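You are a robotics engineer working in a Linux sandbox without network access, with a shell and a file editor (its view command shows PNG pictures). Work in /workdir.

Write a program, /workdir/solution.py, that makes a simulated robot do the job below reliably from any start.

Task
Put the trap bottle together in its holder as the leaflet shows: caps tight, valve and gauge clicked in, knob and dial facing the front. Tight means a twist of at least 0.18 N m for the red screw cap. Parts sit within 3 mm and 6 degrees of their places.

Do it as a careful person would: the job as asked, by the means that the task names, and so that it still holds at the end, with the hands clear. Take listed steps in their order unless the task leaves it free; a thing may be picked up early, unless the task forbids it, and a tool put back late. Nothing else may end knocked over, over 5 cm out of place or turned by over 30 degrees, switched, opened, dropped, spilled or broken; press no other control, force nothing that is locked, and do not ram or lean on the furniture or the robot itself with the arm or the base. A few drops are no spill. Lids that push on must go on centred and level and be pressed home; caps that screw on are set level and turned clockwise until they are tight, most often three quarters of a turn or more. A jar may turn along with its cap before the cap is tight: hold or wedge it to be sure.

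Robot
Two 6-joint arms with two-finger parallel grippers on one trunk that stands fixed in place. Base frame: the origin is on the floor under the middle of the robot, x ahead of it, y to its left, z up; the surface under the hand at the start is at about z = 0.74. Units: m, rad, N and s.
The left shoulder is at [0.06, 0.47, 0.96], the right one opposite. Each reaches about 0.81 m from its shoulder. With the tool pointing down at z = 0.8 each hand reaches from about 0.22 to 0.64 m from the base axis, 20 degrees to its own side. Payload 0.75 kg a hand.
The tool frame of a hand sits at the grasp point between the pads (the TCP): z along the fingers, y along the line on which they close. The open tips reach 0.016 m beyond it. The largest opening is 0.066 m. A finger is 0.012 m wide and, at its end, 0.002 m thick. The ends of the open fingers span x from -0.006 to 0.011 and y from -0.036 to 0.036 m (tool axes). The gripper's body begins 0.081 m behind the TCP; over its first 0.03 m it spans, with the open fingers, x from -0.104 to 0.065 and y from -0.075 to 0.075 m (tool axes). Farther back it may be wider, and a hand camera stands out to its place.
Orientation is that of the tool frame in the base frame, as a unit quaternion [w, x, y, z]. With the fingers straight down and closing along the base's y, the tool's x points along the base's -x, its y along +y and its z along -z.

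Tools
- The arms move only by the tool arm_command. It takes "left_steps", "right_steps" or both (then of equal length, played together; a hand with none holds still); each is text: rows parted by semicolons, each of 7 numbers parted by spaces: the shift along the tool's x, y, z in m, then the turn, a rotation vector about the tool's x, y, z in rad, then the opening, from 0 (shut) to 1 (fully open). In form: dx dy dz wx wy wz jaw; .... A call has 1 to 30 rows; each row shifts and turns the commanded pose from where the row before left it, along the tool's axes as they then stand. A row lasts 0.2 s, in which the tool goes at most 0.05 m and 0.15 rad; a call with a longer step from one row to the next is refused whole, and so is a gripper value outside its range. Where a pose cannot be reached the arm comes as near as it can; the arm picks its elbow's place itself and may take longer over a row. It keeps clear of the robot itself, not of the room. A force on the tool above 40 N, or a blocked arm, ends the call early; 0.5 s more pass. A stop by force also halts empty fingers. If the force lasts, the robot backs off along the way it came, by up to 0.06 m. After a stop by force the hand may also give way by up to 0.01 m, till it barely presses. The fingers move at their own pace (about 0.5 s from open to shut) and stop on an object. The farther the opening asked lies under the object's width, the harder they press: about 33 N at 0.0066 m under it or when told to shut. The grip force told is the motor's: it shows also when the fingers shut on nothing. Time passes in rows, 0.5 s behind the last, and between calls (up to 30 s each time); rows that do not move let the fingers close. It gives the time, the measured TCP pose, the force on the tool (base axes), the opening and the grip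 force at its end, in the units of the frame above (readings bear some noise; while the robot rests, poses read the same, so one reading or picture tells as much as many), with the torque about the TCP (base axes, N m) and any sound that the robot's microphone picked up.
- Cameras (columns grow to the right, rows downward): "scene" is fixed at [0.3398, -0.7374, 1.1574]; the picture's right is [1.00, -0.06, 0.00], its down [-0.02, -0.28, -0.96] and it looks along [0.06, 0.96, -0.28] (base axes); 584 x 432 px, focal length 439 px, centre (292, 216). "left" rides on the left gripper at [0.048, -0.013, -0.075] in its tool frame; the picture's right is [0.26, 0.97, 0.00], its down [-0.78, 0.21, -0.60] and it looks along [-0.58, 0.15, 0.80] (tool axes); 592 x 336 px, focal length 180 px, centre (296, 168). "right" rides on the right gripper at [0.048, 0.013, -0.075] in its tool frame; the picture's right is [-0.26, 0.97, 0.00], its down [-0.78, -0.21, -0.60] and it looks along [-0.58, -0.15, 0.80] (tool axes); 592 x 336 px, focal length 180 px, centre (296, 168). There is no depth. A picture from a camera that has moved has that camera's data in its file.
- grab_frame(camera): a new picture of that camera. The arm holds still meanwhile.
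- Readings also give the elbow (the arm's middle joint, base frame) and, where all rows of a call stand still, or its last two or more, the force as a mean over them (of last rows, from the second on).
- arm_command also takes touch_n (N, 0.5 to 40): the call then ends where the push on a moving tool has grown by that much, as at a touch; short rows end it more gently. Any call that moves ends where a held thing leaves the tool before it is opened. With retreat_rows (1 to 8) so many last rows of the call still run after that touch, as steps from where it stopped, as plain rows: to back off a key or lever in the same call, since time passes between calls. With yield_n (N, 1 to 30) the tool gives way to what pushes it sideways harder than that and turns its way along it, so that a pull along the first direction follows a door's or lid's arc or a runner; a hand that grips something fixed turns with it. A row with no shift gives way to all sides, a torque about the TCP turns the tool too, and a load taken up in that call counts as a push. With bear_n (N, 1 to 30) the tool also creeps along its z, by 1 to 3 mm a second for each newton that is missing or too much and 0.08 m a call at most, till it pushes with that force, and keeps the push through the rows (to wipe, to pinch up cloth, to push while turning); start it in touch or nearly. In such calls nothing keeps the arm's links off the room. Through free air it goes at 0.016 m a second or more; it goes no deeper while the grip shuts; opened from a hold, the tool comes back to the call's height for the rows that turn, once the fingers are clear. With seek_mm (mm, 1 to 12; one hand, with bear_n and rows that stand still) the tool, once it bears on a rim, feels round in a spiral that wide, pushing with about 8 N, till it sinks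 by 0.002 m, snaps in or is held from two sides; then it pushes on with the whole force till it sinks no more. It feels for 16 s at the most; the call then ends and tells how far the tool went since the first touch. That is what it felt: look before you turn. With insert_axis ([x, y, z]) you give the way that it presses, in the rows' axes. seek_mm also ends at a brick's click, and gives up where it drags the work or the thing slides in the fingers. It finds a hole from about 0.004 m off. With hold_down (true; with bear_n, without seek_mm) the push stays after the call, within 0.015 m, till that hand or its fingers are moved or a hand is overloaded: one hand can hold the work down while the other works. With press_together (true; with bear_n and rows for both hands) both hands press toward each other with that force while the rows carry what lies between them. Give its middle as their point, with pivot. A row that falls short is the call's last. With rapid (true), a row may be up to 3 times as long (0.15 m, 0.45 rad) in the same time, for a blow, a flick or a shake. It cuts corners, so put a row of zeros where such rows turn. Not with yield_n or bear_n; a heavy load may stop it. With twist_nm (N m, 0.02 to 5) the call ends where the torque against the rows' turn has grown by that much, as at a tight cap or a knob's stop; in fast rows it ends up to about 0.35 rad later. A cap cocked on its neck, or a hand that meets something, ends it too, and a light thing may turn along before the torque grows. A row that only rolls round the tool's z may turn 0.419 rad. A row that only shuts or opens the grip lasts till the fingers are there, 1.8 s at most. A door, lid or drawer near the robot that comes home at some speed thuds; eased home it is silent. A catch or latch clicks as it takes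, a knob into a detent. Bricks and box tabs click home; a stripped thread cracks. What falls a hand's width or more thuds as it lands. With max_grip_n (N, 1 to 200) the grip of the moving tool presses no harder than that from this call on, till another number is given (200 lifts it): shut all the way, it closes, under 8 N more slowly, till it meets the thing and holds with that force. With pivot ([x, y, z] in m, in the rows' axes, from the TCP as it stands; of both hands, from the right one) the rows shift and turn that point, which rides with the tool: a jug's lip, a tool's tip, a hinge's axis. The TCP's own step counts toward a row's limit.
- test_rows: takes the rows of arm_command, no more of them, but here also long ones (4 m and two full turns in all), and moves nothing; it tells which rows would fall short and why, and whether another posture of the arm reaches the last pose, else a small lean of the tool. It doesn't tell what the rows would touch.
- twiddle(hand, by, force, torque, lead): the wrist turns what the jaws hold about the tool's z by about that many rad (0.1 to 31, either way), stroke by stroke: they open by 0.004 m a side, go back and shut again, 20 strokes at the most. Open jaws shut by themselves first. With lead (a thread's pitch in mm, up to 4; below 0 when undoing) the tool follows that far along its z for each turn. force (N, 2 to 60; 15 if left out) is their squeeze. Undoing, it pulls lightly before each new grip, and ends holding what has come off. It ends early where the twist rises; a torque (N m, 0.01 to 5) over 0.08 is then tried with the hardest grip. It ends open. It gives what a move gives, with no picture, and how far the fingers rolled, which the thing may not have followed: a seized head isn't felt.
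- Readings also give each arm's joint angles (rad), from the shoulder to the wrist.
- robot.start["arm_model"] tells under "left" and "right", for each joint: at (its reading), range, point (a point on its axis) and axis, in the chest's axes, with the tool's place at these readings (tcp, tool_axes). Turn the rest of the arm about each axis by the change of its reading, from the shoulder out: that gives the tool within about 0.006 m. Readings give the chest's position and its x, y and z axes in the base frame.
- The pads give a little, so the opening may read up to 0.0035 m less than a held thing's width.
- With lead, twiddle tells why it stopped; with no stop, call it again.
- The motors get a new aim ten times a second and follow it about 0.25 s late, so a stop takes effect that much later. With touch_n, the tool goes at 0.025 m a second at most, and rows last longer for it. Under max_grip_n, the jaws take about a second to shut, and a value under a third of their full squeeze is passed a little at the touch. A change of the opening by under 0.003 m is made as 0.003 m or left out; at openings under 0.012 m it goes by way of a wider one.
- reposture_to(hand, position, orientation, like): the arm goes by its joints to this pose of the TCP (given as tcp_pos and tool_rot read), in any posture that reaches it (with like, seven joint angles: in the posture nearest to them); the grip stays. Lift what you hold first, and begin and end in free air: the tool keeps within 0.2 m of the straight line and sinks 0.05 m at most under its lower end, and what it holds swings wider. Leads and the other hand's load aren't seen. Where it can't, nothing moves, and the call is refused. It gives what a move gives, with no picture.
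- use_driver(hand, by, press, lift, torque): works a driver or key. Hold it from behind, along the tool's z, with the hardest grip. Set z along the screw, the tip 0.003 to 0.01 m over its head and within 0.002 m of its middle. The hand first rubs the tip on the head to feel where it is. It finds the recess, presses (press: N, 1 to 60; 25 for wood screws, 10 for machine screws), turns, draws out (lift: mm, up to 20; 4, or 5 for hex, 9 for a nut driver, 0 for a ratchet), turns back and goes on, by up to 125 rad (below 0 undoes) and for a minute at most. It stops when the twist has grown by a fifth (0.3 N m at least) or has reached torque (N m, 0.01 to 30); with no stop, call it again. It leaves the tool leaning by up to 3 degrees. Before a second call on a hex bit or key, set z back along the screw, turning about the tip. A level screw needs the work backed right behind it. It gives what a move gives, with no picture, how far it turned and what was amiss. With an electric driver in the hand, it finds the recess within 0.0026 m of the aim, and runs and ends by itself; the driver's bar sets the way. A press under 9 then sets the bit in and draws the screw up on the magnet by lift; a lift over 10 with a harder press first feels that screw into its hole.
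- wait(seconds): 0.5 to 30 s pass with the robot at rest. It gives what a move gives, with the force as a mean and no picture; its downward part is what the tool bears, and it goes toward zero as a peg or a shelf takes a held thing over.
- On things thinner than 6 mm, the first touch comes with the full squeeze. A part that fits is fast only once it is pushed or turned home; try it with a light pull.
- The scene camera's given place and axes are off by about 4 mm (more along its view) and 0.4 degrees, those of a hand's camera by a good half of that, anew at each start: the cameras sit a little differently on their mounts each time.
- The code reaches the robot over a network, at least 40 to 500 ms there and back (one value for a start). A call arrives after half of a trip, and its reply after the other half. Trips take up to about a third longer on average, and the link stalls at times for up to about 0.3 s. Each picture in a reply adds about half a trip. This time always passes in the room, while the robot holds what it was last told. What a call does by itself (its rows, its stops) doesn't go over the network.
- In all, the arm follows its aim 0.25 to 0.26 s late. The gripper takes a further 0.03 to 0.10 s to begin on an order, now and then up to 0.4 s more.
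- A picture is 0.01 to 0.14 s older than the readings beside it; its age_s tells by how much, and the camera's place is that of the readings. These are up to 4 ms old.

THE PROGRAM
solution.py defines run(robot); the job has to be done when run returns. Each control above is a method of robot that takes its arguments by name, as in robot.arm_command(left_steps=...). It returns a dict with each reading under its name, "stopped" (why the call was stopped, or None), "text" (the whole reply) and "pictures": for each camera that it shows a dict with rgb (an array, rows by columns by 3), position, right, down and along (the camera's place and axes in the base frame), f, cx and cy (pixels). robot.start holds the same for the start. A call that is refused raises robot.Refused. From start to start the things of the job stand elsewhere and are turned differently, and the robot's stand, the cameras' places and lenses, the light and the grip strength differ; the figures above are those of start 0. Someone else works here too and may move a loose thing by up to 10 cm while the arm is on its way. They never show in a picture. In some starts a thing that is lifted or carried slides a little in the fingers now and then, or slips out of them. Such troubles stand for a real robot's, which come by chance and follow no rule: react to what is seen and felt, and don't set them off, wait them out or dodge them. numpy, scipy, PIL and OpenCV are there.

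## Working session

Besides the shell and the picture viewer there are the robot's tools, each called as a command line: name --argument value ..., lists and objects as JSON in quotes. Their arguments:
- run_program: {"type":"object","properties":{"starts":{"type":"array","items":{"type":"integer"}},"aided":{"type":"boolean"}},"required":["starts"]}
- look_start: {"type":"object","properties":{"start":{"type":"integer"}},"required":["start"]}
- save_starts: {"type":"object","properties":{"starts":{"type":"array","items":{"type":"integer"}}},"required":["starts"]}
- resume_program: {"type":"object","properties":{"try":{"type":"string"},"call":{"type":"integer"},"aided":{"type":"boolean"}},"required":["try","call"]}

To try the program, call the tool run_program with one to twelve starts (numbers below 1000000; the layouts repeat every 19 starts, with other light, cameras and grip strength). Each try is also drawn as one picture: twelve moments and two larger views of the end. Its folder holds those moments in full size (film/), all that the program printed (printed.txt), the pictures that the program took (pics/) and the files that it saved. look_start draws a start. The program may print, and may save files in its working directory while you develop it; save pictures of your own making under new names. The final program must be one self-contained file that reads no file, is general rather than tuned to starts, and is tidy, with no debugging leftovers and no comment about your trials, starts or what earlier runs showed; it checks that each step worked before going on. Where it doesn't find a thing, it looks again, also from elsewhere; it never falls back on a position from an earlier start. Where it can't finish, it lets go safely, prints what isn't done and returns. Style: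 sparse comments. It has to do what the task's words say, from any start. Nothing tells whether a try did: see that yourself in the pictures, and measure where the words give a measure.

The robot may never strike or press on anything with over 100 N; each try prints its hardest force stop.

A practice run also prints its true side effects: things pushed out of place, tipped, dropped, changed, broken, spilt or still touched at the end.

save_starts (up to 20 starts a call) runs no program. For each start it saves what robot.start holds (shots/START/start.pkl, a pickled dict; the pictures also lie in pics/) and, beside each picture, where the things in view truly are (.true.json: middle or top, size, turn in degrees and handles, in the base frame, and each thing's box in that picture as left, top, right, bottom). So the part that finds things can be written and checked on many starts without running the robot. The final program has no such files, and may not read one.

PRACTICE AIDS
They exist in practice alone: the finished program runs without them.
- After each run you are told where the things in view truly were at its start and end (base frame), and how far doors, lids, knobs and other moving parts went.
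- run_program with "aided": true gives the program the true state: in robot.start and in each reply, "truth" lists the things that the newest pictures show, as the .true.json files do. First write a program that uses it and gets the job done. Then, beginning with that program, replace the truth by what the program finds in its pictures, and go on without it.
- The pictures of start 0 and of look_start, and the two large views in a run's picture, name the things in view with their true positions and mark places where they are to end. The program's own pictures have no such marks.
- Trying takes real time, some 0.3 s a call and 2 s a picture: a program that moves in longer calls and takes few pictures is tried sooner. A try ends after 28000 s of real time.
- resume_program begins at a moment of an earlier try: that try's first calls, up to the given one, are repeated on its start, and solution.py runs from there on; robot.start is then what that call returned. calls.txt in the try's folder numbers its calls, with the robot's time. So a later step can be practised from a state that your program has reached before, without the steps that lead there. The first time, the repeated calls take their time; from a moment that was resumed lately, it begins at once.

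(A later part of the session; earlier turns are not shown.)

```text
   437 833s confirm gauge like 0.45 moved [ -0.4  -0.5   0.3  11.4   2.  -17.6]
         truth gauge: d[-0.9  1.3  0.1] yaw -73/-72 tilt 0.6/0
   439 835s confirm gauge like 0.44 moved [ -0.5  -0.    0.2   0.7   3.6 -11. ]
         truth gauge: d[-0.5  1.5  0.3] yaw -74/-72 tilt 0.8/0
   445 844s inspect gauge like 0.29 gap 21.1 [0. 0. 0.]
         truth gauge: d[-2.7  0.1 -0.2] yaw -74/-72 tilt 0.6/0
== stage 445 after gauge, clock 844, real 1738
   445 844s decide gauge right lean 40 goal
   447 849s inspect gauge like 0.25 gap 21.1 [0. 0. 0.]
         truth gauge: d[-2.9  0.6 -1.2] yaw -91/-89 tilt 2.3/3
   452 858s locate gauge like 0.31 [[0.36, 221.27], [0.59, 167.55]] change [ -1.2  -0.8   1.6 -14.  -21.9   5.1] off [ -0.   -1.   19.3 -13.7 -20.5  32. ]
         truth gauge: d[-2.2  0.2  0.2] yaw -92/-89 tilt 2.4/2 | valve: d[-2.6  1.  -0.6] yaw -93/-92 tilt 1.5/2
   462 872s lower gauge settled 1.5 to -1.0 [1.4 2.  2. ] [-0.6 -0.3  4.9]
   463 873s press 6 sunk 0.7 [2.1 1.6 1.3] [ 2.   1.6 10.2]
   464 875s press 11 sunk 0.8 [1.7 1.3 1.2] [ 1.2  1.  12.9]
   465 876s press 16 sunk 1.1 [1.5 1.3 0.9] [ 3.8  2.1 18.8]
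      [466 878s]  heard: snap
   466 878s press 20 sunk 1.8 [1.8 1.4 0.2] [ 4.4  3.5 22.1]
   471 883s locate gauge like 0.37 [[0.5, 249.41], [0.59, 233.93]] change [ -0.6   0.2  -0.6  -3.6  23.  -35.2] off [ -0.6   0.2  -0.1  -3.8  23.  -18.5]
         truth gauge: d[-1.7  0.6  0.3] yaw -93/-90 tilt 1.7/1 | valve: d[-2.1  1.1  0. ] yaw -92/-92 tilt 1.0/1
== stage 471 after gauge, clock 883, real 1831
   471 883s DONE gauge

start 49: the program ran to its end; ended at 807 s after 526 calls; force stops 0; side effects: none; picture: runs/027_start49/film.png
truly, at the start (base frame, m): three-neck bottle middle [0.491, -0.18, 0.81], turned 160.0 degrees; long dip tube middle [0.556, 0.267, 0.833], turned -98.0 degrees; short outlet tube middle [0.548, 0.216, 0.876], turned -98.0 degrees; red screw cap middle [0.305, 0.235, 0.749], turned -95.0 degrees; red screw cap middle [0.396, 0.104, 0.749], turned -179.0 degrees; vent valve middle [0.338, -0.054, 0.782], turned -89.0 degrees; vacuum gauge middle [0.347, -0.119, 0.789], turned -89.0 degrees; fitting block middle [0.347, -0.089, 0.753], turned -89.0 degrees; yellow vial middle [0.46, 0.765, 0.774], turned -90.0 degrees; blue vial middle [0.512, 0.765, 0.774], turned -90.0 degrees; tap block middle [0.538, 0.7, 0.749], turned -90.0 degrees; vial block middle [0.538, 0.765, 0.749], turned -90.0 degrees; red vial middle [0.564, 0.765, 0.774], turned -90.0 degrees; cartridge block middle [0.538, 0.635, 0.749], turned -90.0 degrees; orange lead middle [0.359, -0.352, 0.743]; orange plug middle [0.451, -0.329, 0.746], turned 90.0 degrees
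truly, at the end (base frame, m): three-neck bottle middle [0.469, 0.04, 0.816], turned -92.0 degrees; long dip tube middle [0.484, 0.076, 0.847], turned -92.0 degrees; short outlet tube middle [0.481, 0.002, 0.89], turned -78.0 degrees; red screw cap middle [0.484, 0.076, 0.883], turned -59.0 degrees; red screw cap middle [0.481, 0.002, 0.883], turned -68.0 degrees; vent valve middle [0.475, 0.04, 0.88], turned -91.0 degrees; vacuum gauge middle [0.483, 0.041, 0.936], turned -92.0 degrees; orange lead middle [0.359, -0.542, 0.743]; orange lead middle [0.359, -0.447, 0.743]; orange plug middle [0.451, -0.566, 0.746], turned 90.0 degrees; orange plug middle [0.451, -0.519, 0.746], turned 90.0 degrees; orange plug middle [0.451, -0.471, 0.746], turned 90.0 degrees; orange plug middle [0.451, -0.424, 0.746], turned 90.0 degrees; orange lead middle [0.359, -0.352, 0.743]; orange plug middle [0.451, -0.376, 0.746], turned 90.0 degrees; yellow vial middle [0.46, 0.765, 0.774], turned -90.0 degrees
61 720s locate valve like 0.56 [[0.56, 364.27], [0.59, 254.98]] change [-0.1  0.1  0.  -1.   7.3  1.4] off [ 0.3  1.2 23.3 -0.3  4.8 31.5]
         truth valve: d[0.7 1.2 0.9] yaw -90/-91 tilt 0.2/0 | bottle: d[0.5 1.8 1.1] yaw -92/-92 tilt 0.1/0
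   471 730s lower valve settled 1.9 to 4.0 [1.3 0.3 7.5] [0.1 1.2 4.6]
   472 731s press 6 sunk 2.6 [1.2 0.4 4.9] [ 4.5 -2.9 10.2]
   473 732s press 11 sunk 3.4 [1.1 0.4 4.1] [ 3.8 -3.6 14.7]
   474 733s press 16 sunk 4.2 [1.1 0.7 3.3] [ 0.  -1.6 17.1]
      [475 734s]  heard: snap
   475 734s press 20 sunk 7.5 [0.9 2.  0. ] [ 4.4 -2.6 18.1]
   480 738s locate valve like 0.52 [[0.53, 249.0], [0.58, 296.47]] change [-0.1  0.4 -2.5 30.1  5.1 15.6] off [-0.1  0.4  0.5 30.   5.6 48.1]
         truth valve: d[0.9 1.5 0.1] yaw -89/-91 tilt 1.7/2 | bottle: d[0.3 1.9 1.2] yaw -92/-92 tilt 0.1/0
== stage 480 after valve, clock 738, real 1509
   480 738s DONE valve
   480 738s decide gauge left lean 40 goal
   485 752s confirm gauge like 0.39 moved [-1.1  0.   0.  -0.4  1.9 -8.8]
         truth gauge: d[2.1 0.1 0.2] yaw -88/-89 tilt 0.4/0
   487 754s confirm gauge like 0.42 moved [  0.3  -0.1  -0.1   0.7  12.  -24.2]
         truth gauge: d[1.5 0.2 0.1] yaw -90/-89 tilt 0.3/0
   497 763s inspect gauge like 0.35 gap 21.3 [0. 0. 0.]
         truth gauge: d[ 1.1 -2.3  1.4] yaw -90/-90 tilt 0.2/2
== stage 497 after gauge, clock 763, real 1546
   497 763s decide gauge left lean 39 goal
   499 767s inspect gauge like 0.31 gap 21.3 [0. 0. 0.]
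         truth gauge: d[ 1.3 -1.3  1.1] yaw -89/-89 tilt 1.6/2
   507 779s locate gauge like 0.34 [[0.46, 231.25], [0.59, 187.94]] change [-1.1 -2.9 -0.4 -5.1 27.7 54.4] off [-1.8  0.1 20.2  0.7 31.2 48.8]
         truth gauge: d[1.7 1.8 0.7] yaw -89/-89 tilt 2.8/3 | valve: d[0.6 1.6 0.1] yaw -91/-91 tilt 1.9/2
   512 785s lower gauge settled 0.3 to -1.0 [ 0.6 -0.2  1. ] [1.2 0.2 3.6]
   513 786s press 6 sunk 0.6 [1.1 0.8 0.3] [-1.6  1.5  7.3]
   514 788s press 11 sunk 1.1 [ 1.3  0.9 -0.1] [ 2.5 -1.5 12.4]
   515 789s press 16 sunk 1.4 [ 1.8  0.8 -0.5] [ 3.5 -1.5 18.1]
      [516 790s]  heard: snap
   516 790s press 20 sunk 2.3 [ 2.3  0.9 -1.3] [ 4.3 -2.4 22. ]
   521 794s locate gauge like 0.37 [[0.4, 248.83], [0.64, 311.51]] change [  0.9   0.1  -0.5  -4.1  -7.2 -27. ] off [  0.9   0.1   0.   -4.1  -7.2 -22. ]
         truth gauge: d[-0.1  1.6  0.9] yaw -91/-92 tilt 1.6/1 | valve: d[-0.1  1.4  0.5] yaw -90/-91 tilt 1.6/1
== stage 521 after gauge, clock 794, real 1625
   521 794s DONE gauge

start 53: the program ran to its end; ended at 950 s after 655 calls; force stops 0; side effects: none; picture: runs/027_start53/film.png
truly, at the start (base frame, m): three-neck bottle middle [0.488, -0.181, 0.81], turned 0.0 degrees; long dip tube middle [0.464, 0.235, 0.833], turned -97.0 degrees; short outlet tube middle [0.457, 0.183, 0.876], turned -97.0 degrees; red screw cap middle [0.342, 0.247, 0.749], turned -90.0 degrees; red screw cap middle [0.392, 0.111, 0.749], turned 95.0 degrees; vent valve middle [0.33, -0.145, 0.782], turned -101.0 degrees; vacuum gauge middle [0.325, -0.211, 0.789], turned -101.0 degrees; fitting block middle [0.331, -0.181, 0.753], turned -101.0 degrees; tube stand middle [0.461, 0.209, 0.806], turned -97.0 degrees; orange lead middle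 [0.359, -0.352, 0.743]; orange plug middle [0.451, -0.329, 0.746], turned 90.0 degrees; orange plug middle [0.451, -0.376, 0.746], turned 90.0 degrees; orange plug middle [0.451, -0.424, 0.746], turned 90.0 degrees; orange lead middle [0.359, -0.447, 0.743]; orange plug middle [0.451, -0.471, 0.746], turned 90.0 degrees
truly, at the end (base frame, m): three-neck bottle middle [0.468, 0.041, 0.816], turned -89.0 degrees; long dip tube middle [0.481, 0.078, 0.847], turned -45.0 degrees; short outlet tube middle [0.482, 0.004, 0.89], turned -46.0 degrees; red screw cap middle [0.481, 0.078, 0.883], turned -38.0 degrees; red screw cap middle [0.482, 0.004, 0.883], turned 173.0 degrees; vent valve middle [0.474, 0.041, 0.88], turned -90.0 degrees; vacuum gauge middle [0.482, 0.041, 0.936], turned -92.0 degrees; orange lead middle [0.359, -0.542, 0.743]; orange lead middle [0.359, -0.447, 0.743]; orange plug middle [0.451, -0.519, 0.746], turned 90.0 degrees; orange plug middle [0.451, -0.566, 0.746], turned 90.0 degrees; orange plug middle [0.451, -0.471, 0.746], turned 90.0 degrees; orange plug middle [0.451, -0.424, 0.746], turned 90.0 degrees; orange lead middle [0.359, -0.352, 0.743]; orange plug middle [0.451, -0.376, 0.746], turned 90.0 degrees; yellow vial middle [0.46, 0.765, 0.774], turned -90.0 degrees
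. ]
         truth valve: d[ 1.1 -4.5  0.8] yaw -90/-91 tilt 0.4/0 | bottle: d[ 1.6 -3.   0.4] yaw -90/-90 tilt 0.1/0
   596 875s lower valve settled 1.2 to 4.0 [-0.1 -2.3  8.6] [-1.4 -0.3  5.6]
   597 876s press 6 sunk 1.4 [-0.3 -1.5  7.2] [ 0.8 -2.6  9.8]
   598 878s press 11 sunk 2.1 [-0.5 -1.4  6.5] [ 0.7 -1.9 14. ]
   599 879s press 16 sunk 2.9 [-0.4 -1.4  5.7] [ 4.2 -3.5 16.6]
   600 880s press 20 sunk 3.2 [-0.6 -1.   5.4] [ 3.1 -4.2 20.7]
      [601 881s]  heard: snap
   601 881s press 24 sunk 6.8 [-1.3  0.   1.7] [ 3.9 -3.6 23.7]
   606 885s locate valve like 0.53 [[0.56, 272.86], [0.54, 268.95]] change [ -0.1   0.3  -1.9  20.4   9.  -16.4] off [ -0.1   0.3   1.1  20.4   9.1 -11.1]
         truth valve: d[ 1.8 -3.6 -0. ] yaw -90/-90 tilt 1.3/1 | bottle: d[ 1.3 -3.8  0.5] yaw -89/-89 tilt 0.1/0
== stage 606 after valve, clock 885, real 1974
   606 885s DONE valve
   606 885s decide gauge right lean 50 goal
   610 895s confirm gauge like 0.45 moved [ -2.3  -1.    0.1   1.5 -13.3 -53.7]
         truth gauge: d[ 2.5 -2.9  0.4] yaw -107/-101 tilt 0.9/0
   612 897s confirm gauge like 0.45 moved [ 0.3 -0.4  0.   2.  -4.6 -0.1]
         truth gauge: d[ 2.5 -2.5  0.4] yaw -107/-101 tilt 1.1/0
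   622 907s inspect gauge like 0.35 gap 21.1 [0. 0. 0.]
         truth gauge: d[ 1.4 -2.8 -0.9] yaw -106/-107 tilt 0.9/3
== stage 622 after gauge, clock 907, real 2001
   622 907s decide gauge right lean 49 goal
   624 912s inspect gauge like 0.36 gap 21.1 [0. 0. 0.]
         truth gauge: d[ 2.4 -3.4 -2.2] yaw -90/-91 tilt 2.7/3
   632 922s locate gauge like 0.34 [[0.45, 213.6], [0.51, 223.38]] change [  1.    0.2   2.1 -13.4   9.7   6.7] off [ -0.7   0.4  20.3 -17.7  10.3   1.4]
         truth gauge: d[ 2.1 -3.9  0.4] yaw -91/-91 tilt 0.5/1 | valve: d[ 2.2 -3.5 -0.3] yaw -91/-90 tilt 1.2/1
   642 932s lower gauge settled 1.0 to -1.0 [0.2 0.4 2.5] [ 0.9 -0.2  3.5]
   643 933s press 6 sunk 0.7 [ 0.6 -0.8  1.9] [-3.7 -1.8  6.9]
   644 934s press 11 sunk 0.9 [ 1.  -0.4  1.6] [-1.4 -1.9 12.2]
   645 936s press 16 sunk 1.1 [ 1.1 -0.5  1.5] [-0.7 -0.7 17.4]
      [646 937s]  heard: snap
   646 937s press 20 sunk 2.6 [ 0.2 -1.  -0. ] [-3.8 -2.9 20.5]
   651 941s locate gauge like 0.32 [[0.45, 251.99], [0.5, 239.22]] change [ 0.1  0.3 -0.7  5.3  6.7 -8.5] off [  0.1   0.3  -0.2   5.3   6.7 -14.3]
         truth gauge: d[ 2.7 -4.3  0.3] yaw -91/-92 tilt 1.1/0 | valve: d[ 1.5 -4.4  0.1] yaw -91/-90 tilt 1.2/0
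== stage 651 after gauge, clock 941, real 2080
   651 941s DONE gauge

start 55: the program ran to its end; ended at 1567 s after 1124 calls; force stops 0; side effects: none; picture: runs/027_start55/film.png
truly, at the start (base frame, m): three-neck bottle middle [0.467, -0.207, 0.81], turned 2.0 degrees; long dip tube middle [0.564, 0.26, 0.833], turned -65.0 degrees; short outlet tube middle [0.586, 0.213, 0.876], turned -65.0 degrees; red screw cap middle [0.424, 0.28, 0.749], turned 26.0 degrees; red screw cap middle [0.363, 0.206, 0.749], turned -39.0 degrees; vent valve middle [0.352, -0.011, 0.782], turned -120.0 degrees; vacuum gauge middle [0.326, -0.072, 0.789], turned -120.0 degrees; yellow vial middle [0.46, 0.765, 0.774], turned -90.0 degrees; fitting block middle [0.341, -0.046, 0.753], turned -120.0 degrees; blue vial middle [0.512, 0.765, 0.774], turned -90.0 degrees; red vial middle [0.564, 0.765, 0.774], turned -90.0 degrees; vial block middle [0.538, 0.765, 0.749], turned -90.0 degrees; tap block middle [0.538, 0.7, 0.749], turned -90.0 degrees; cartridge block middle [0.538, 0.635, 0.749], turned -90.0 degrees; valve part block middle [0.448, 0.95, 0.749], turned -90.0 degrees; green vial middle [0.616, 0.765, 0.774], turned -90.0 degrees
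truly, at the end (base frame, m): three-neck bottle middle [0.469, 0.041, 0.816], turned -91.0 degrees; long dip tube middle [0.483, 0.078, 0.847], turned -61.0 degrees; short outlet tube middle [0.482, 0.004, 0.89], turned -59.0 degrees; red screw cap middle [0.483, 0.078, 0.883], turned 64.0 degrees; red screw cap middle [0.482, 0.004, 0.883], turned 58.0 degrees; vent valve middle [0.474, 0.042, 0.88], turned -92.0 degrees; vacuum gauge middle [0.482, 0.044, 0.936], turned -92.0 degrees; orange lead middle [0.359, -0.542, 0.743]; orange lead middle [0.359, -0.447, 0.743]; orange plug middle [0.451, -0.566, 0.746], turned 90.0 degrees; orange plug middle [0.451, -0.519, 0.746], turned 90.0 degrees; orange plug middle [0.451, -0.471, 0.746], turned 90.0 degrees; orange plug middle [0.451, -0.424, 0.746], turned 90.0 degrees; orange lead middle [0.359, -0.352, 0.743]; yellow vial middle [0.46, 0.765, 0.774], turned -90.0 degrees; orange plug middle [0.451, -0.376, 0.746], turned 90.0 degrees
3 1485s locate valve like 0.49 [[0.43, 170.46], [0.6, 324.3]] change [  0.6  -0.1  -1.4  33.6   6.  -19.8] off [  0.6  -0.1   1.6  33.6   6.1 -11.7]
         truth valve: d[-2.9 -3.   0.5] yaw -92/-92 tilt 1.9/2 | bottle: d[-2.8 -2.5  0.6] yaw -92/-91 tilt 0.2/0
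== stage 1073 after valve, clock 1485, real 4019
   1073 1485s DONE valve
   1073 1485s decide gauge left lean 40 goal
   1077 1497s confirm gauge like 0.39 moved [-0.3 -0.2  0.  -0.1  2.7  6.7]
         truth gauge: d[-3.7 -2.1  0.1] yaw -121/-120 tilt 0.2/0
   1079 1499s confirm gauge like 0.40 moved [-0.5 -0.3  0.1  3.   5.5 -0.2]
         truth gauge: d[-3.3 -1.9  0.2] yaw -121/-120 tilt 0.2/0
   1088 1510s inspect gauge like 0.34 gap 21.1 [0. 0. 0.]
         truth gauge: d[-4.1 -0.  -0.9] yaw -121/-121 tilt 0.3/0
== stage 1088 after gauge, clock 1510, real 4052
   1088 1510s decide gauge left lean 40 goal
   1090 1514s inspect gauge like 0.33 gap 21.1 [0. 0. 0.]
         truth gauge: d[-3.1 -1.1 -0.5] yaw -91/-90 tilt 1.6/2
   1097 1526s locate gauge like 0.36 [[0.55, 328.45], [0.47, 175.67]] change [-0.1  1.8  2.6 34.7  2.2  8. ] off [-1.   1.6 23.4 40.   9.8 16.4]
         truth gauge: d[-3.  -3.1  0.9] yaw -91/-91 tilt 4.2/2 | valve: d[-3.2 -3.7  0.1] yaw -92/-92 tilt 1.9/2
   1100 1529s locate gauge like 0.37 [[0.53, 328.03], [0.44, 191.98]] change [ -0.4   0.4  -0.9 -40.2   4.1  13.9] off [ -0.3   0.3  17.6 -33.5   8.2  28.1]
         truth gauge: d[-2.8 -3.8  0.3] yaw -91/-92 tilt 0.5/0 | valve: d[-3.2 -3.1  0.2] yaw -93/-92 tilt 2.1/2
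   1104 1533s locate gauge like 0.37 [[0.58, 327.96], [0.41, 200.97]] change [ -0.    0.5   0.1  13.1  -6.7 -15.6] off [ 0.4 -0.4 16.4 10.9 -5.1 -3.5]
         truth gauge: d[-3.3 -4.   0.9] yaw -92/-92 tilt 3.0/2 | valve: d[-3.2 -3.3  0.1] yaw -92/-92 tilt 2.4/2
   1110 1541s lower gauge settled 0.3 to -1.0 [ 0.1 -1.8  1.9] [ 0.6 -0.2  2.3]
   1111 1543s press 6 sunk 0.2 [-0.2 -1.6  1.7] [-2.1  1.3  6.8]
   1112 1544s press 11 sunk 0.3 [-0.1 -1.5  1.6] [-1.2  0.4 11.2]
   1113 1546s press 16 sunk 0.4 [-0.1 -1.5  1.5] [ 3.3 -2.  17.2]
      [1114 1547s]  heard: snap
   1114 1547s press 20 sunk 1.3 [-0.1 -1.4  0.6] [ 1.7 -1.7 19.5]
   1119 1552s locate gauge like 0.36 [[0.52, 249.49], [0.54, 307.9]] change [ 0.2  0.  -0.3  1.8 16.6 21.9] off [ 0.2  0.   0.2  1.8 16.6 33.4]
         truth gauge: d[-3.4 -3.7  1.2] yaw -91/-92 tilt 2.1/2 | valve: d[-3.2 -3.1  0.6] yaw -93/-92 tilt 1.8/2
== stage 1119 after gauge, clock 1552, real 4151
   1119 1552s DONE gauge

start 56: the program ran to its end; ended at 1018 s after 648 calls; force stops 0; side effects: wb valve is still touched; picture: runs/027_start56/film.png
truly, at the start (base frame, m): three-neck bottle middle [0.53, -0.148, 0.81], turned 169.0 degrees; long dip tube middle [0.584, 0.271, 0.833], turned -122.0 degrees; short outlet tube middle [0.557, 0.227, 0.876], turned -122.0 degrees; red screw cap middle [0.471, 0.241, 0.749], turned 23.0 degrees; red screw cap middle [0.335, -0.006, 0.749], turned 21.0 degrees; vent valve middle [0.324, -0.09, 0.782], turned -111.0 degrees; vacuum gauge middle [0.308, -0.153, 0.789], turned -111.0 degrees; fitting block middle [0.319, -0.125, 0.753], turned -111.0 degrees; yellow vial middle [0.46, 0.765, 0.774], turned -90.0 degrees; blue vial middle [0.512, 0.765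, 0.774], turned -90.0 degrees; tap block middle [0.538, 0.7, 0.749], turned -90.0 degrees; red vial middle [0.564, 0.765, 0.774], turned -90.0 degrees; vial block middle [0.538, 0.765, 0.749], turned -90.0 degrees; cartridge block middle [0.538, 0.635, 0.749], turned -90.0 degrees; orange lead middle [0.359, -0.352, 0.743]; orange plug middle [0.451, -0.329, 0.746], turned 90.0 degrees
truly, at the end (base frame, m): three-neck bottle middle [0.47, 0.04, 0.816], turned -89.0 degrees; long dip tube middle [0.482, 0.078, 0.847], turned -75.0 degrees; short outlet tube middle [0.484, 0.004, 0.89], turned -89.0 degrees; red screw cap middle [0.482, 0.077, 0.883], turned 81.0 degrees; red screw cap middle [0.484, 0.004, 0.883], turned 121.0 degrees; vent valve middle [0.48, 0.042, 1.007], turned -92.0 degrees; vacuum gauge middle [0.308, -0.153, 0.789], turned -111.0 degrees; fitting block middle [0.319, -0.125, 0.753], turned -111.0 degrees; tube stand middle [0.57, 0.249, 0.806], turned -122.0 degrees; leaflet middle [0.779, 0.003, 0.873], turned -95.0 degrees; orange plug middle [0.451, -0.329, 0.746], turned 90.0 degrees; orange lead middle [0.359, -0.352, 0.743]; orange plug middle [0.451, -0.376, 0.746], turned 90.0 degrees
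-1.4   1.1 -78.9 -28.1  24. ] off [ -1.4  -1.2  25.8 -77.1 -28.5  -6.3]
         truth valve: d[-1.2  2.9  0.8] yaw -88/-89 tilt 4.8/5 | bottle: d[-0.9  3.7  0.3] yaw -88/-88 tilt 0.2/0
   617 983s locate valve like 0.50 [[0.45, 176.27], [0.54, 287.93]] change [ -0.5  -0.4  -0.2   3.9 -12.2   2.4] off [ -1.2   0.4  22.6   4.5 -10.3 -28.7]
         truth valve: d[-1.5  3.1  0.2] yaw -90/-91 tilt 0.8/1 | bottle: d[-1.6  3.9  0.1] yaw -88/-88 tilt 0.2/0
   625 993s lower valve settled 0.4 to 4.0 [ 2.9 -2.5 17.9] [-4.5  4.9  8.1]
   625 993s TROUBLE the valve does not go in
   628 996s inspect valve like 0.44 gap 22.0 [0. 0. 0.]
         truth valve: d[-0.3  2.9  0.6] yaw -90/-91 tilt 1.8/3
== stage 628 after valve, clock 996, real 2417
   628 996s TROUBLE no way to bring the valve to its place
   631 999s inspect valve like 0.42 gap 22.2 [0. 0. 0.]
         truth valve: d[-1.2  3.2  0.2] yaw -90/-91 tilt 1.8/3
== stage 631 after valve, clock 999, real 2427
   631 999s TROUBLE no way to bring the valve to its place
   634 1002s inspect valve like 0.46 gap 22.2 [0. 0. 0.]
         truth valve: d[-0.5  3.   0.4] yaw -90/-91 tilt 1.8/3
== stage 634 after valve, clock 1002, real 2434
   634 1002s TROUBLE no way to bring the valve to its place
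   637 1006s inspect valve like 0.46 gap 22.2 [0. 0. 0.]
         truth valve: d[-0.4  3.8  0.3] yaw -90/-91 tilt 1.8/3
== stage 637 after valve, clock 1006, real 2441
   637 1006s TROUBLE no way to bring the valve to its place
   640 1009s inspect valve like 0.44 gap 22.2 [0. 0. 0.]
         truth valve: d[-1.1  2.9 -0.1] yaw -90/-91 tilt 1.8/4
== stage 640 after valve, clock 1009, real 2448
   640 1009s TROUBLE no way to bring the valve to its place
   643 1012s inspect valve like 0.42 gap 22.0 [0. 0. 0.]
         truth valve: d[-1.4  3.3  1.6] yaw -90/-92 tilt 1.7/4
== stage 643 after valve, clock 1012, real 2454
   643 1012s TROUBLE no way to bring the valve to its place
   646 1016s inspect valve like 0.45 gap 22.0 [0. 0. 0.]
         truth valve: d[-1.1  3.1  1.9] yaw -90/-92 tilt 2.2/5
== stage 646 after valve, clock 1016, real 2461
Traceback (most recent call last):
  File "/workdir/dev/harness.py", line 106, in full
    try: job.install(p); note('DONE',p.name)
         ~~~~~~~~~~~^^^
  File "/workdir/dev/trap.py", line 1493, in install
    raise Failed("the %s is not in its place: %s" % (part.name, trouble))
trap.Failed: the valve is not in its place: no way to bring the valve to its place
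   646 1016s GAVE UP valve
```

```bash
cd /workdir/runs; for s in 39 40 41 42 44 46 47 48 49 53 55 56; do echo "=== $s"; grep -h "TROUBLE\|DROPPED\|MISSED\|hunt\|heard\|stopped in" 027_start$s/printed.txt | grep -v "heard: snap" | cut -c1-190 | head -24; done
```

```text
=== 39
=== 40
   388 680s hunt valve [0.33, 0.46, 0.44, 0.46, 0.31, 0.43, 0.38, 0.32, 0.37, 0.23, 0.28] [  0.7  -2.5   2.3 -36.3 -25.7  19.2]
   511 810s TROUBLE the valve does not go in
   620 921s TROUBLE the valve does not go in
   708 1024s hunt gauge [0.22, 0.34, 0.34, 0.26, 0.25, 0.24, 0.22, 0.34, 0.21, 0.21, 0.31] [  0.3  -2.8   2.  -19.1   4.   20.9]
=== 41
      [301 508s] stopped in row 4 (left hand): the torque grew by the amount asked; the commanded pose is now the measured one
=== 42
=== 44
   49 97s hunt bottle [0.03, 0.08, 0.05, 0.08, 0.07, 0.04, 0.06, 0.05, 0.05, 0.05, 0.04] [  2.1  -5.5 -23.6 -17.1  -4.8  10.6]
      [50 98s] stopped in row 1 (right hand): the held thing left the tool; the commanded pose is now the measured one
   50 98s TROUBLE the right arm was stopped: stopped in row 1 (right hand): the held thing left the tool; the commanded pose is now the measured one
   51 99s DROPPED bottle [ 446.3 -194.7  744.1]
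=== 46
      [366 614s] stopped in row 4 (right hand): the held thing left the tool; the commanded pose is now the measured one
=== 47
      [428 851s] stopped in row 7 (left hand): the held thing left the tool; the commanded pose is now the measured one heard: thud, thud
   428 851s TROUBLE the left arm was stopped: stopped in row 7 (left hand): the held thing left the tool; the commanded pose is now the measured one
   429 852s DROPPED gauge [379.2 -47.6 870.6]
trap.Failed: the left arm was stopped: stopped in row 7 (left hand): the held thing left the tool; the commanded pose is now the measured one
=== 48
      [374 734s] stopped in row 4 (right hand): the held thing left the tool; the commanded pose is now the measured one
=== 49
   174 254s TROUBLE the left cap is not where it was
=== 53
   51 96s hunt bottle [0.13, 0.13, 0.2, 0.13, 0.12, 0.12, 0.12, 0.12, 0.19, 0.12, 0.11] [-0.3  4.6  4.7 70.   1.2 -0.7]
   298 474s TROUBLE the right cap is not where it was
   524 806s TROUBLE the valve does not go in
=== 55
   511 872s TROUBLE the valve does not go in
   514 874s hunt valve [0.41, 0.52, 0.41, 0.52, 0.33, 0.27, 0.41, 0.25, 0.4, 0.28, 0.34] [   0.2   -5.     0.2 -142.9  -12.4   24.1]
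   582 951s TROUBLE the valve does not go in
   663 1040s TROUBLE the valve does not go in
   753 1138s TROUBLE the valve does not go in
   846 1238s TROUBLE the valve does not go in
   926 1326s TROUBLE the valve does not go in
   1007 1413s TROUBLE the valve does not go in
=== 56
   457 806s TROUBLE the valve does not go in
   546 906s TROUBLE the valve does not go in
   625 993s TROUBLE the valve does not go in
   628 996s TROUBLE no way to bring the valve to its place
   631 999s TROUBLE no way to bring the valve to its place
   634 1002s TROUBLE no way to bring the valve to its place
   637 1006s TROUBLE no way to bring the valve to its place
   640 1009s TROUBLE no way to bring the valve to its place
   643 1012s TROUBLE no way to bring the valve to its place
```

```bash
cd /workdir/runs; sed -n 1,32p 027_start44/printed.txt | cut -c1-250; echo; grep -n "lower valve" 027_start*/printed.txt | cut -c1-130 | awk -F: '{c[$1]++; if(c[$1]<=9) print}'
```

```text
   38 71s find stand [np.float64(0.52)]
   38 71s find block [np.float64(0.55)]
   38 71s find left cap [np.float64(0.74)]
   38 71s find right cap [np.float64(0.69)]
   38 71s find bottle [np.float64(0.24)]
         truth stand: d[ 6.6 -0.1 -0.1] yaw -79/-79 tilt 0.0/0 | block: d[ 6.9 -0.2 -0. ] yaw -92/-92 tilt 0.0/0 | bottle: d[ 6.6 -0.6  0. ] yaw 14/14 tilt 0.0/0 | long tube: d[7.1 0.6 0.1] yaw -79/-79 tilt 0.1/0 | short tube: d[6.8 0.5 0.4] yaw -79/
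== stage 38 after survey, clock 71, real 131
   38 71s decide bottle right lean 12 [ 460. -200.  740.]
   41 88s confirm bottle like 0.21 moved [-0.2 -0.1  0.  -0.  -0.  -4.7]
         truth bottle: d[ 6.3 -0.4  0. ] yaw 14/14 tilt 0.0/0
   43 90s confirm bottle like 0.16 moved [-0.3 -0.6  0.   0.  -0.  -0.7]
         truth bottle: d[ 5.7 -0.2  0. ] yaw 14/14 tilt 0.0/0
   49 97s hunt bottle [0.03, 0.08, 0.05, 0.08, 0.07, 0.04, 0.06, 0.05, 0.05, 0.05, 0.04] [  2.1  -5.5 -23.6 -17.1  -4.8  10.6]
   49 97s inspect bottle like 0.08 gap 27.6 [10.4 -2.  21.9]
         truth bottle: d[ 5.6 -0.3  2.7] yaw 15/14 tilt 0.2/0
      [50 98s] stopped in row 1 (right hand): the held thing left the tool; the commanded pose is now the measured one
   50 98s TROUBLE the right arm was stopped: stopped in row 1 (right hand): the held thing left the tool; the commanded pose is now the measured one
   51 99s DROPPED bottle [ 446.3 -194.7  744.1]
   70 139s find bottle [np.float64(0.25)]
         truth bottle: d[ 6.5 -1.2 -0. ] yaw 14/14 tilt 0.0/0
== stage 70 after bottle, clock 139, real 229
   70 139s decide bottle right lean 12 [ 460. -200.  740.]
   73 147s confirm bottle like 0.23 moved [ 0.  -0.6  0.   0.  -0.   7.8]
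         truth bottle: d[ 6.1 -1.3  0. ] yaw 15/14 tilt 0.0/0
   75 149s confirm bottle like 0.16 moved [-0.5 -0.4  0.   0.  -0.  -1.9]
         truth bottle: d[ 5.6 -1.   0. ] yaw 15/14 tilt 0.0/0
   82 157s inspect bottle like 0.11 gap 26.6 [0. 0. 0.]
         truth bottle: d[ 6.3 -1.2 -0.5] yaw 14/14 tilt 0.2/0
== stage 82 after bottle, clock 157, real 255
   82 157s decide bottle right lean 12 [ 460. -200.  740.]
   84 163s inspect bottle like 0.14 gap 26.6 [0. 0. 0.]
         truth bottle: d[ 7.8 -0.7  0.1] yaw 130/129 tilt 1.0/1

027_start39/printed.txt:186:   436 788s lower valve settled 0.3 to 4.0 [ 2.1 -1.2 10.7] [1.2 0.9 8.1]
027_start39/printed.txt:191:   456 809s lower valve settled 0.4 to 4.0 [ 1.8 -0.9 11.4] [-0.1 -0.1  6. ]
027_start39/printed.txt:196:   474 828s lower valve settled 0.4 to 4.0 [ 1.6 -2.2 11. ] [ 1.2 -1.2  6.9]
027_start39/printed.txt:199:   485 841s lower valve settled 0.4 to 4.0 [ 2.1 -1.3 10.6] [0.6 1.9 8.4]
027_start39/printed.txt:204:   499 856s lower valve settled 0.4 to 4.0 [ 2.6 -1.4  9.6] [1.3 0.3 7.2]
027_start40/printed.txt:186:   414 716s lower valve settled 0.3 to 4.0 [-0.6  2.9 13.8] [-0.6 -0.4  7.1]
027_start40/printed.txt:189:   428 730s lower valve settled 0.7 to 4.0 [ 3.   3.1 19.2] [ 0.6 -1.1  9. ]
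027_start40/printed.txt:196:   447 749s lower valve settled 0.5 to 4.0 [ 2.8  2.8 18.9] [-0.5 -0.8  9.7]
027_start40/printed.txt:203:   467 768s lower valve settled 0.3 to 4.0 [ 4.2  3.5 19.4] [-0.6 -0.5 10.5]
027_start40/printed.txt:210:   485 785s lower valve settled 0.3 to 4.0 [ 2.6  1.7 19.7] [-3.3 -3.4  9.2]
027_start40/printed.txt:217:   511 810s lower valve settled 1.0 to 4.0 [-0.7  3.4 13.5] [-1.5 -1.3  7.6]
027_start40/printed.txt:231:   537 838s lower valve settled 0.2 to 4.0 [ 0.7  2.7 13.6] [-0.5 -0.8  6.8]
027_start40/printed.txt:238:   556 857s lower valve settled 0.2 to 4.0 [-0.1  3.5 13.4] [-0.3 -1.9  6.2]
027_start40/printed.txt:245:   577 878s lower valve settled 0.5 to 4.0 [-0.3  2.2 13.1] [0.2 0.5 5.7]
027_start41/printed.txt:200:   466 783s lower valve settled 2.8 to 4.0 [ 2.2 -2.9  8.9] [-1.4 -0.8  4.6]
027_start42/printed.txt:196:   424 707s lower valve settled 0.4 to 4.0 [1.2 1.  9.2] [0.3 1.3 6.8]
027_start44/printed.txt:202:   466 833s lower valve settled 0.7 to 4.0 [-0.6 -1.5  9.3] [-1.4  0.4  6.5]
027_start46/printed.txt:182:   393 653s lower valve settled 0.4 to 4.0 [ 1.1 -0.4 11.1] [-0.5  2.1  7.6]
027_start46/printed.txt:187:   410 667s lower valve settled 0.3 to 4.0 [ 1.8 -1.8 11. ] [-1.2  1.9  7.1]
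027_start46/printed.txt:190:   418 674s lower valve settled 0.5 to 4.0 [ 0.7 -0.8  9.9] [0.5 1.6 7.9]
027_start47/printed.txt:180:   406 812s lower valve settled 0.5 to 4.0 [ 1.2 -0.8  7.5] [-0.2  0.2  5. ]
027_start48/printed.txt:183:   425 812s lower valve settled 0.4 to 4.0 [0.3 1.4 8.1] [ 0.2 -0.4  5.7]
027_start49/printed.txt:192:   453 716s lower valve settled 0.4 to 4.0 [ 1.8 -0.  11.1] [-2.3  2.1  6.8]
027_start49/printed.txt:197:   471 730s lower valve settled 1.9 to 4.0 [1.3 0.3 7.5] [0.1 1.2 4.6]
027_start53/printed.txt:209:   462 754s lower valve settled 0.4 to 4.0 [ 0.8 -3.2 12.3] [-4.   3.3  7.8]
027_start53/printed.txt:214:   477 766s lower valve settled 0.3 to 4.0 [-0.2 -1.9 12.6] [-1.8  2.1  8.6]
027_start53/printed.txt:217:   490 778s lower valve settled 3.1 to 4.0 [-1.  -3.  12.8] [-3.   2.9  8.1]
027_start53/printed.txt:222:   502 788s lower valve settled 0.3 to 4.0 [ 2.8 -5.4 17.6] [-2.8  1.8 10.3]
027_start53/printed.txt:227:   515 799s lower valve settled 0.4 to 4.0 [ 0.2 -3.1 13.4] [-0.8  1.4  8.9]
027_start53/printed.txt:232:   524 806s lower valve settled 0.5 to 4.0 [-0.1 -1.7 14.6] [-0.3  0.8  8.5]
027_start53/printed.txt:244:   549 835s lower valve settled 1.6 to 4.0 [ 1.7 -3.  12.4] [-1.9  2.2  8.5]
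027_start53/printed.txt:247:   563 848s lower valve settled 0.4 to 4.0 [ 0.3 -2.5 12.6] [-2.1  2.2  8.1]
027_start53/printed.txt:252:   579 861s lower valve settled 0.4 to 4.0 [-0.4 -1.7 12. ] [-0.4  1.1  6. ]
027_start55/printed.txt:196:   440 794s lower valve settled 0.4 to 4.0 [-0.  -2.4 11.2] [-1.7  1.6  5.6]
027_start55/printed.txt:203:   466 822s lower valve settled 0.6 to 4.0 [ 0.5 -2.2 12.1] [-0.3  2.4  8.3]
027_start55/printed.txt:206:   477 834s lower valve settled 0.2 to 4.0 [ 0.3 -2.7 12.8] [-0.6  2.   7.8]
027_start55/printed.txt:209:   490 848s lower valve settled 0.6 to 4.0 [ 1.  -2.7 12.7] [-0.9  2.4  9. ]
027_start55/printed.txt:212:   500 859s lower valve settled 0.4 to 4.0 [ 0.4 -2.8 12.4] [-1.5  1.6  8.3]
027_start55/printed.txt:215:   511 872s lower valve settled 0.4 to 4.0 [ 0.3 -6.  17.1] [ 1.8 -1.8 12.1]
027_start55/printed.txt:226:   526 889s lower valve settled 0.4 to 4.0 [ 0.2 -2.8 12.8] [-0.8  2.2  7.9]
027_start55/printed.txt:229:   532 896s lower valve settled 0.3 to 4.0 [ 0.6 -2.  12. ] [ 1.  -0.1  7.1]
027_start55/printed.txt:232:   539 904s lower valve settled 0.2 to 4.0 [-0.3 -2.  12.4] [0.9 1.2 7.4]
027_start56/printed.txt:179:   398 740s lower valve settled 0.3 to 4.0 [-0.4 -3.2 12.4] [-1.4  2.4  8.3]
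027_start56/printed.txt:182:   409 753s lower valve settled 0.3 to 4.0 [ 0.2 -4.1 12. ] [-2.   3.   8.7]
027_start56/printed.txt:187:   419 764s lower valve settled 0.5 to 4.0 [-0.6 -2.2 12.3] [-3.5  3.4  7.7]
027_start56/printed.txt:190:   432 778s lower valve settled 0.5 to 4.0 [ 4.2 -3.7 18.3] [-1.7  3.6 10.1]
027_start56/printed.txt:193:   442 790s lower valve settled 0.1 to 4.0 [ 0.2 -4.1 12.9] [-0.9  3.   8.2]
027_start56/printed.txt:200:   457 806s lower valve settled 0.5 to 4.0 [ 0.2 -2.2 14.2] [-0.7  2.8  9.7]
027_start56/printed.txt:210:   475 826s lower valve settled 0.2 to 4.0 [-0.5 -2.6 13.2] [-2.8  2.9  9.7]
027_start56/printed.txt:215:   489 842s lower valve settled 0.4 to 4.0 [-0.3 -3.5 14.3] [-2.1  2.3  7.9]
027_start56/printed.txt:222:   513 869s lower valve settled 1.0 to 4.0 [ 0.5 -3.5 16.8] [-2.1  3.4 10.4]
```

```bash
cd /workdir/runs; sed -n 184,226p 027_start55/printed.txt | cut -c1-200; echo ...; grep -n "press\|lower valve\|decide valve" 027_start55/printed.txt | sed -n '45,75p' | cut -c1-150
```

```text
   412 754s confirm valve like 0.68 moved [ 0.  -0.2  0.  -1.1 -2.9 27.7]
         truth valve: d[-4.1 -3.2  0.5] yaw -119/-120 tilt 0.3/0
   421 765s inspect valve like 0.57 gap 22.9 [0. 0. 0.]
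         truth valve: d[-3.4 -1.5 -0.9] yaw -119/-120 tilt 0.2/0
== stage 421 after valve, clock 765, real 1509
   421 765s decide valve left lean 35 goal
   423 771s inspect valve like 0.53 gap 22.9 [0. 0. 0.]
         truth valve: d[-3.6 -2.1 -0. ] yaw -92/-93 tilt 0.4/0
   431 783s locate valve like 0.54 [[0.54, 410.82], [0.5, 244.6]] change [  0.5   3.1   1.9  -1.8   0.5 -31.8] off [ 3.7  1.7 26.  -0.9 -4.3  5.9]
         truth valve: d[-3.3 -3.8  0.5] yaw -93/-94 tilt 0.4/0 | bottle: d[-3.2 -3.9 -0. ] yaw -94/-94 tilt 0.1/0
   437 789s locate valve like 0.52 [[0.51, 391.23], [0.56, 233.78]] change [-0.4  0.2 -0.4  2.8 -3.  19.5] off [-0.4 -0.7 24.2  4.9  0.3 62.8]
         truth valve: d[-3.4 -3.3 -0.2] yaw -91/-92 tilt 0.3/0 | bottle: d[-3.5 -3.1  0.1] yaw -95/-94 tilt 0.1/0
   440 794s lower valve settled 0.4 to 4.0 [-0.  -2.4 11.2] [-1.7  1.6  5.6]
   446 799s locate valve like 0.48 [[0.48, 368.52], [0.56, 235.01]] change [ -0.2   2.7  -4.2  -9.3  -2.2 -49.3] off [  0.7   0.7  17.5 -14.   -3.   -7.3]
         truth valve: d[-3.5 -3.9 -0.4] yaw -93/-93 tilt 0.8/1 | bottle: d[-3.5 -2.9 -7.3] yaw -93/-93 tilt 0.2/2
   450 804s locate valve like 0.47 [[0.45, 400.78], [0.52, 232.29]] change [ 0.8  1.2  3.6  6.1 -0.4 -7.3] off [ 0.3 -0.2 27.5  6.9  1.3 43.6]
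         truth valve: d[-3.3 -3.4  0. ] yaw -90/-90 tilt 0.5/0 | bottle: d[ -3.6  -2.2 -15.9] yaw -93/-89 tilt 0.2/2
   456 810s locate valve like 0.52 [[0.51, 396.11], [0.55, 232.81]] change [-1.7 -1.6  0.4 13.2  4.5 16.9] off [-0.6 -2.6 25.6 17.5  5.1 62.4]
         truth valve: d[-2.9 -3.4  0.5] yaw -89/-89 tilt 1.1/1 | bottle: d[-3.2 -2.6  0.5] yaw -93/-91 tilt 0.1/0
   466 822s lower valve settled 0.6 to 4.0 [ 0.5 -2.2 12.1] [-0.3  2.4  8.3]
   469 824s locate valve like 0.53 [[0.52, 399.36], [0.54, 237.87]] change [-0.2  1.2  0.4 20.7 -3.6 -8.2] off [ 0.1 -0.5 24.5 18.7 -4.7 37.2]
         truth valve: d[-4.  -4.   0.3] yaw -90/-90 tilt 1.2/1 | bottle: d[-3.6 -3.3  0.3] yaw -92/-91 tilt 0.1/0
   477 834s lower valve settled 0.2 to 4.0 [ 0.3 -2.7 12.8] [-0.6  2.   7.8]
   480 836s locate valve like 0.51 [[0.49, 398.73], [0.53, 234.66]] change [ -0.3  -0.2   0.4 -11.4   4.6  -9.8] off [-0.4 -0.7 23.9 -9.3  9.7 33.7]
         truth valve: d[-3.9 -3.   0.5] yaw -90/-90 tilt 0.7/1 | bottle: d[-3.7 -3.1  0.1] yaw -92/-91 tilt 0.1/0
   490 848s lower valve settled 0.6 to 4.0 [ 1.  -2.7 12.7] [-0.9  2.4  9. ]
   495 852s locate valve like 0.52 [[0.47, 392.17], [0.56, 234.85]] change [ 0.  -0.2 -0.3 -7.7 -3.   6.2] off [ 0.3 -1.8 22.7 -8.1 -4.6 51. ]
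         truth valve: d[-3.4 -2.9  0.4] yaw -89/-90 tilt 0.6/1 | bottle: d[-3.8 -2.9  0.2] yaw -92/-91 tilt 0.1/0
   500 859s lower valve settled 0.4 to 4.0 [ 0.4 -2.8 12.4] [-1.5  1.6  8.3]
   503 861s locate valve like 0.53 [[0.54, 391.19], [0.46, 232.82]] change [ 0.2  0.3 -0.2 14.9  0.6 -3.1] off [ 0.6 -0.9 23.2 13.1 -1.2 37. ]
         truth valve: d[-3.7 -3.3 -0. ] yaw -90/-90 tilt 0.8/0 | bottle: d[-3.7 -3.   0.3] yaw -92/-91 tilt 0.1/0
   511 872s lower valve settled 0.4 to 4.0 [ 0.3 -6.  17.1] [ 1.8 -1.8 12.1]
   511 872s TROUBLE the valve does not go in
   514 874s hunt valve [0.41, 0.52, 0.41, 0.52, 0.33, 0.27, 0.41, 0.25, 0.4, 0.28, 0.34] [   0.2   -5.     0.2 -142.9  -12.4   24.1]
   514 874s inspect valve like 0.52 gap 22.9 [ 6.  -0.3 -4.4]
         truth valve: d[-3.6 -3.6 -0.3] yaw -88/-89 tilt 6.7/7
== stage 514 after valve, clock 874, real 1895
   514 874s decide valve left lean 35 goal
   516 876s inspect valve like 0.55 gap 22.9 [0. 0. 0.]
         truth valve: d[-3.6 -3.8 -0.4] yaw -91/-92 tilt 0.3/0
   523 883s locate valve like 0.55 [[0.52, 358.15], [0.56, 238.32]] change [  0.2  -0.    0.3   0.4  -3.2 -12.2] off [ 0.4 -0.8 23.3  0.9 -0.5  2.1]
         truth valve: d[-3.4 -3.5 -0.1] yaw -92/-93 tilt 0.1/0 | bottle: d[-3.6 -3.1  0.1] yaw -92/-91 tilt 0.1/0
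   526 889s lower valve settled 0.4 to 4.0 [ 0.2 -2.8 12.8] [-0.8  2.2  7.9]
...
346:   859 1254s lower valve settled 0.3 to 4.0 [ 0.4 -2.4 12.4] [-2.   2.   7.6]
349:   866 1262s lower valve settled 0.5 to 4.0 [-0.5 -2.8 11.1] [0.2 1.  6.6]
354:   885 1282s lower valve settled 0.1 to 4.0 [-0.3 -2.2 12.7] [-1.8  2.2  8. ]
357:   901 1299s lower valve settled 1.3 to 4.0 [ 0.4 -3.3 12.4] [-0.5  1.9  7.6]
360:   910 1309s lower valve settled 0.5 to 4.0 [ 0.8 -3.2 12.1] [-3.2  2.9  7.5]
363:   926 1326s lower valve settled 1.0 to 4.0 [ 2.2 -2.2 18.3] [-0.9  1.5  9.5]
368:   929 1329s decide valve left lean 52 goal
375:   947 1349s lower valve settled 0.4 to 4.0 [ 0.8 -2.7 12.5] [-1.   0.3  7.2]
378:   957 1360s lower valve settled 0.4 to 4.0 [ 0.9 -3.1 12.7] [-0.9  2.   6.2]
383:   973 1376s lower valve settled 0.5 to 4.0 [-0.1 -2.4 12.6] [-0.6  2.2  6.2]
386:   982 1386s lower valve settled 0.5 to 4.0 [ 3.  -3.6 18.4] [-1.8  2.3 10.9]
391:   999 1404s lower valve settled 2.3 to 4.0 [ 0.6 -2.8 12.7] [-1.6  2.3  8.4]
394:   1007 1413s lower valve settled 0.5 to 4.0 [-0.3 -1.9 12.8] [-0.7  1.4  8.8]
399:   1010 1415s decide valve left lean 60 goal
404:   1022 1429s lower valve settled 0.5 to 4.0 [-0.  -3.3 12.9] [-1.3  1.9  6.9]
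409:   1039 1447s lower valve settled 0.7 to 4.0 [ 0.7 -2.7 12.5] [-1.8  2.6  7.1]
412:   1050 1459s lower valve settled 0.5 to 4.0 [-0.3 -1.9 12.7] [-1.7  2.9  7.3]
415:   1063 1473s lower valve settled 1.4 to 4.0 [-0.  -2.3 10.4] [-2.3  0.5  6.2]
416:   1064 1475s press 6 sunk 2.1 [ 0.2 -1.7  8.3] [ 2.2 -1.3  5.5]
417:   1065 1476s press 11 sunk 3.5 [ 0.1 -1.6  6.9] [ 4.7 -3.3 12.7]
418:   1066 1477s press 16 sunk 4.2 [ 0.1 -1.4  6.2] [ 0.8 -0.2 17. ]
419:   1067 1479s press 20 sunk 4.7 [ 0.1 -1.3  5.7] [ 1.9 -3.1 20.5]
421:   1068 1480s press 24 sunk 8.4 [-0.4 -0.6  2. ] [ 4.1 -4.2 21.4]
444:   1111 1543s press 6 sunk 0.2 [-0.2 -1.6  1.7] [-2.1  1.3  6.8]
445:   1112 1544s press 11 sunk 0.3 [-0.1 -1.5  1.6] [-1.2  0.4 11.2]
446:   1113 1546s press 16 sunk 0.4 [-0.1 -1.5  1.5] [ 3.3 -2.  17.2]
448:   1114 1547s press 20 sunk 1.3 [-0.1 -1.4  0.6] [ 1.7 -1.7 19.5]
```

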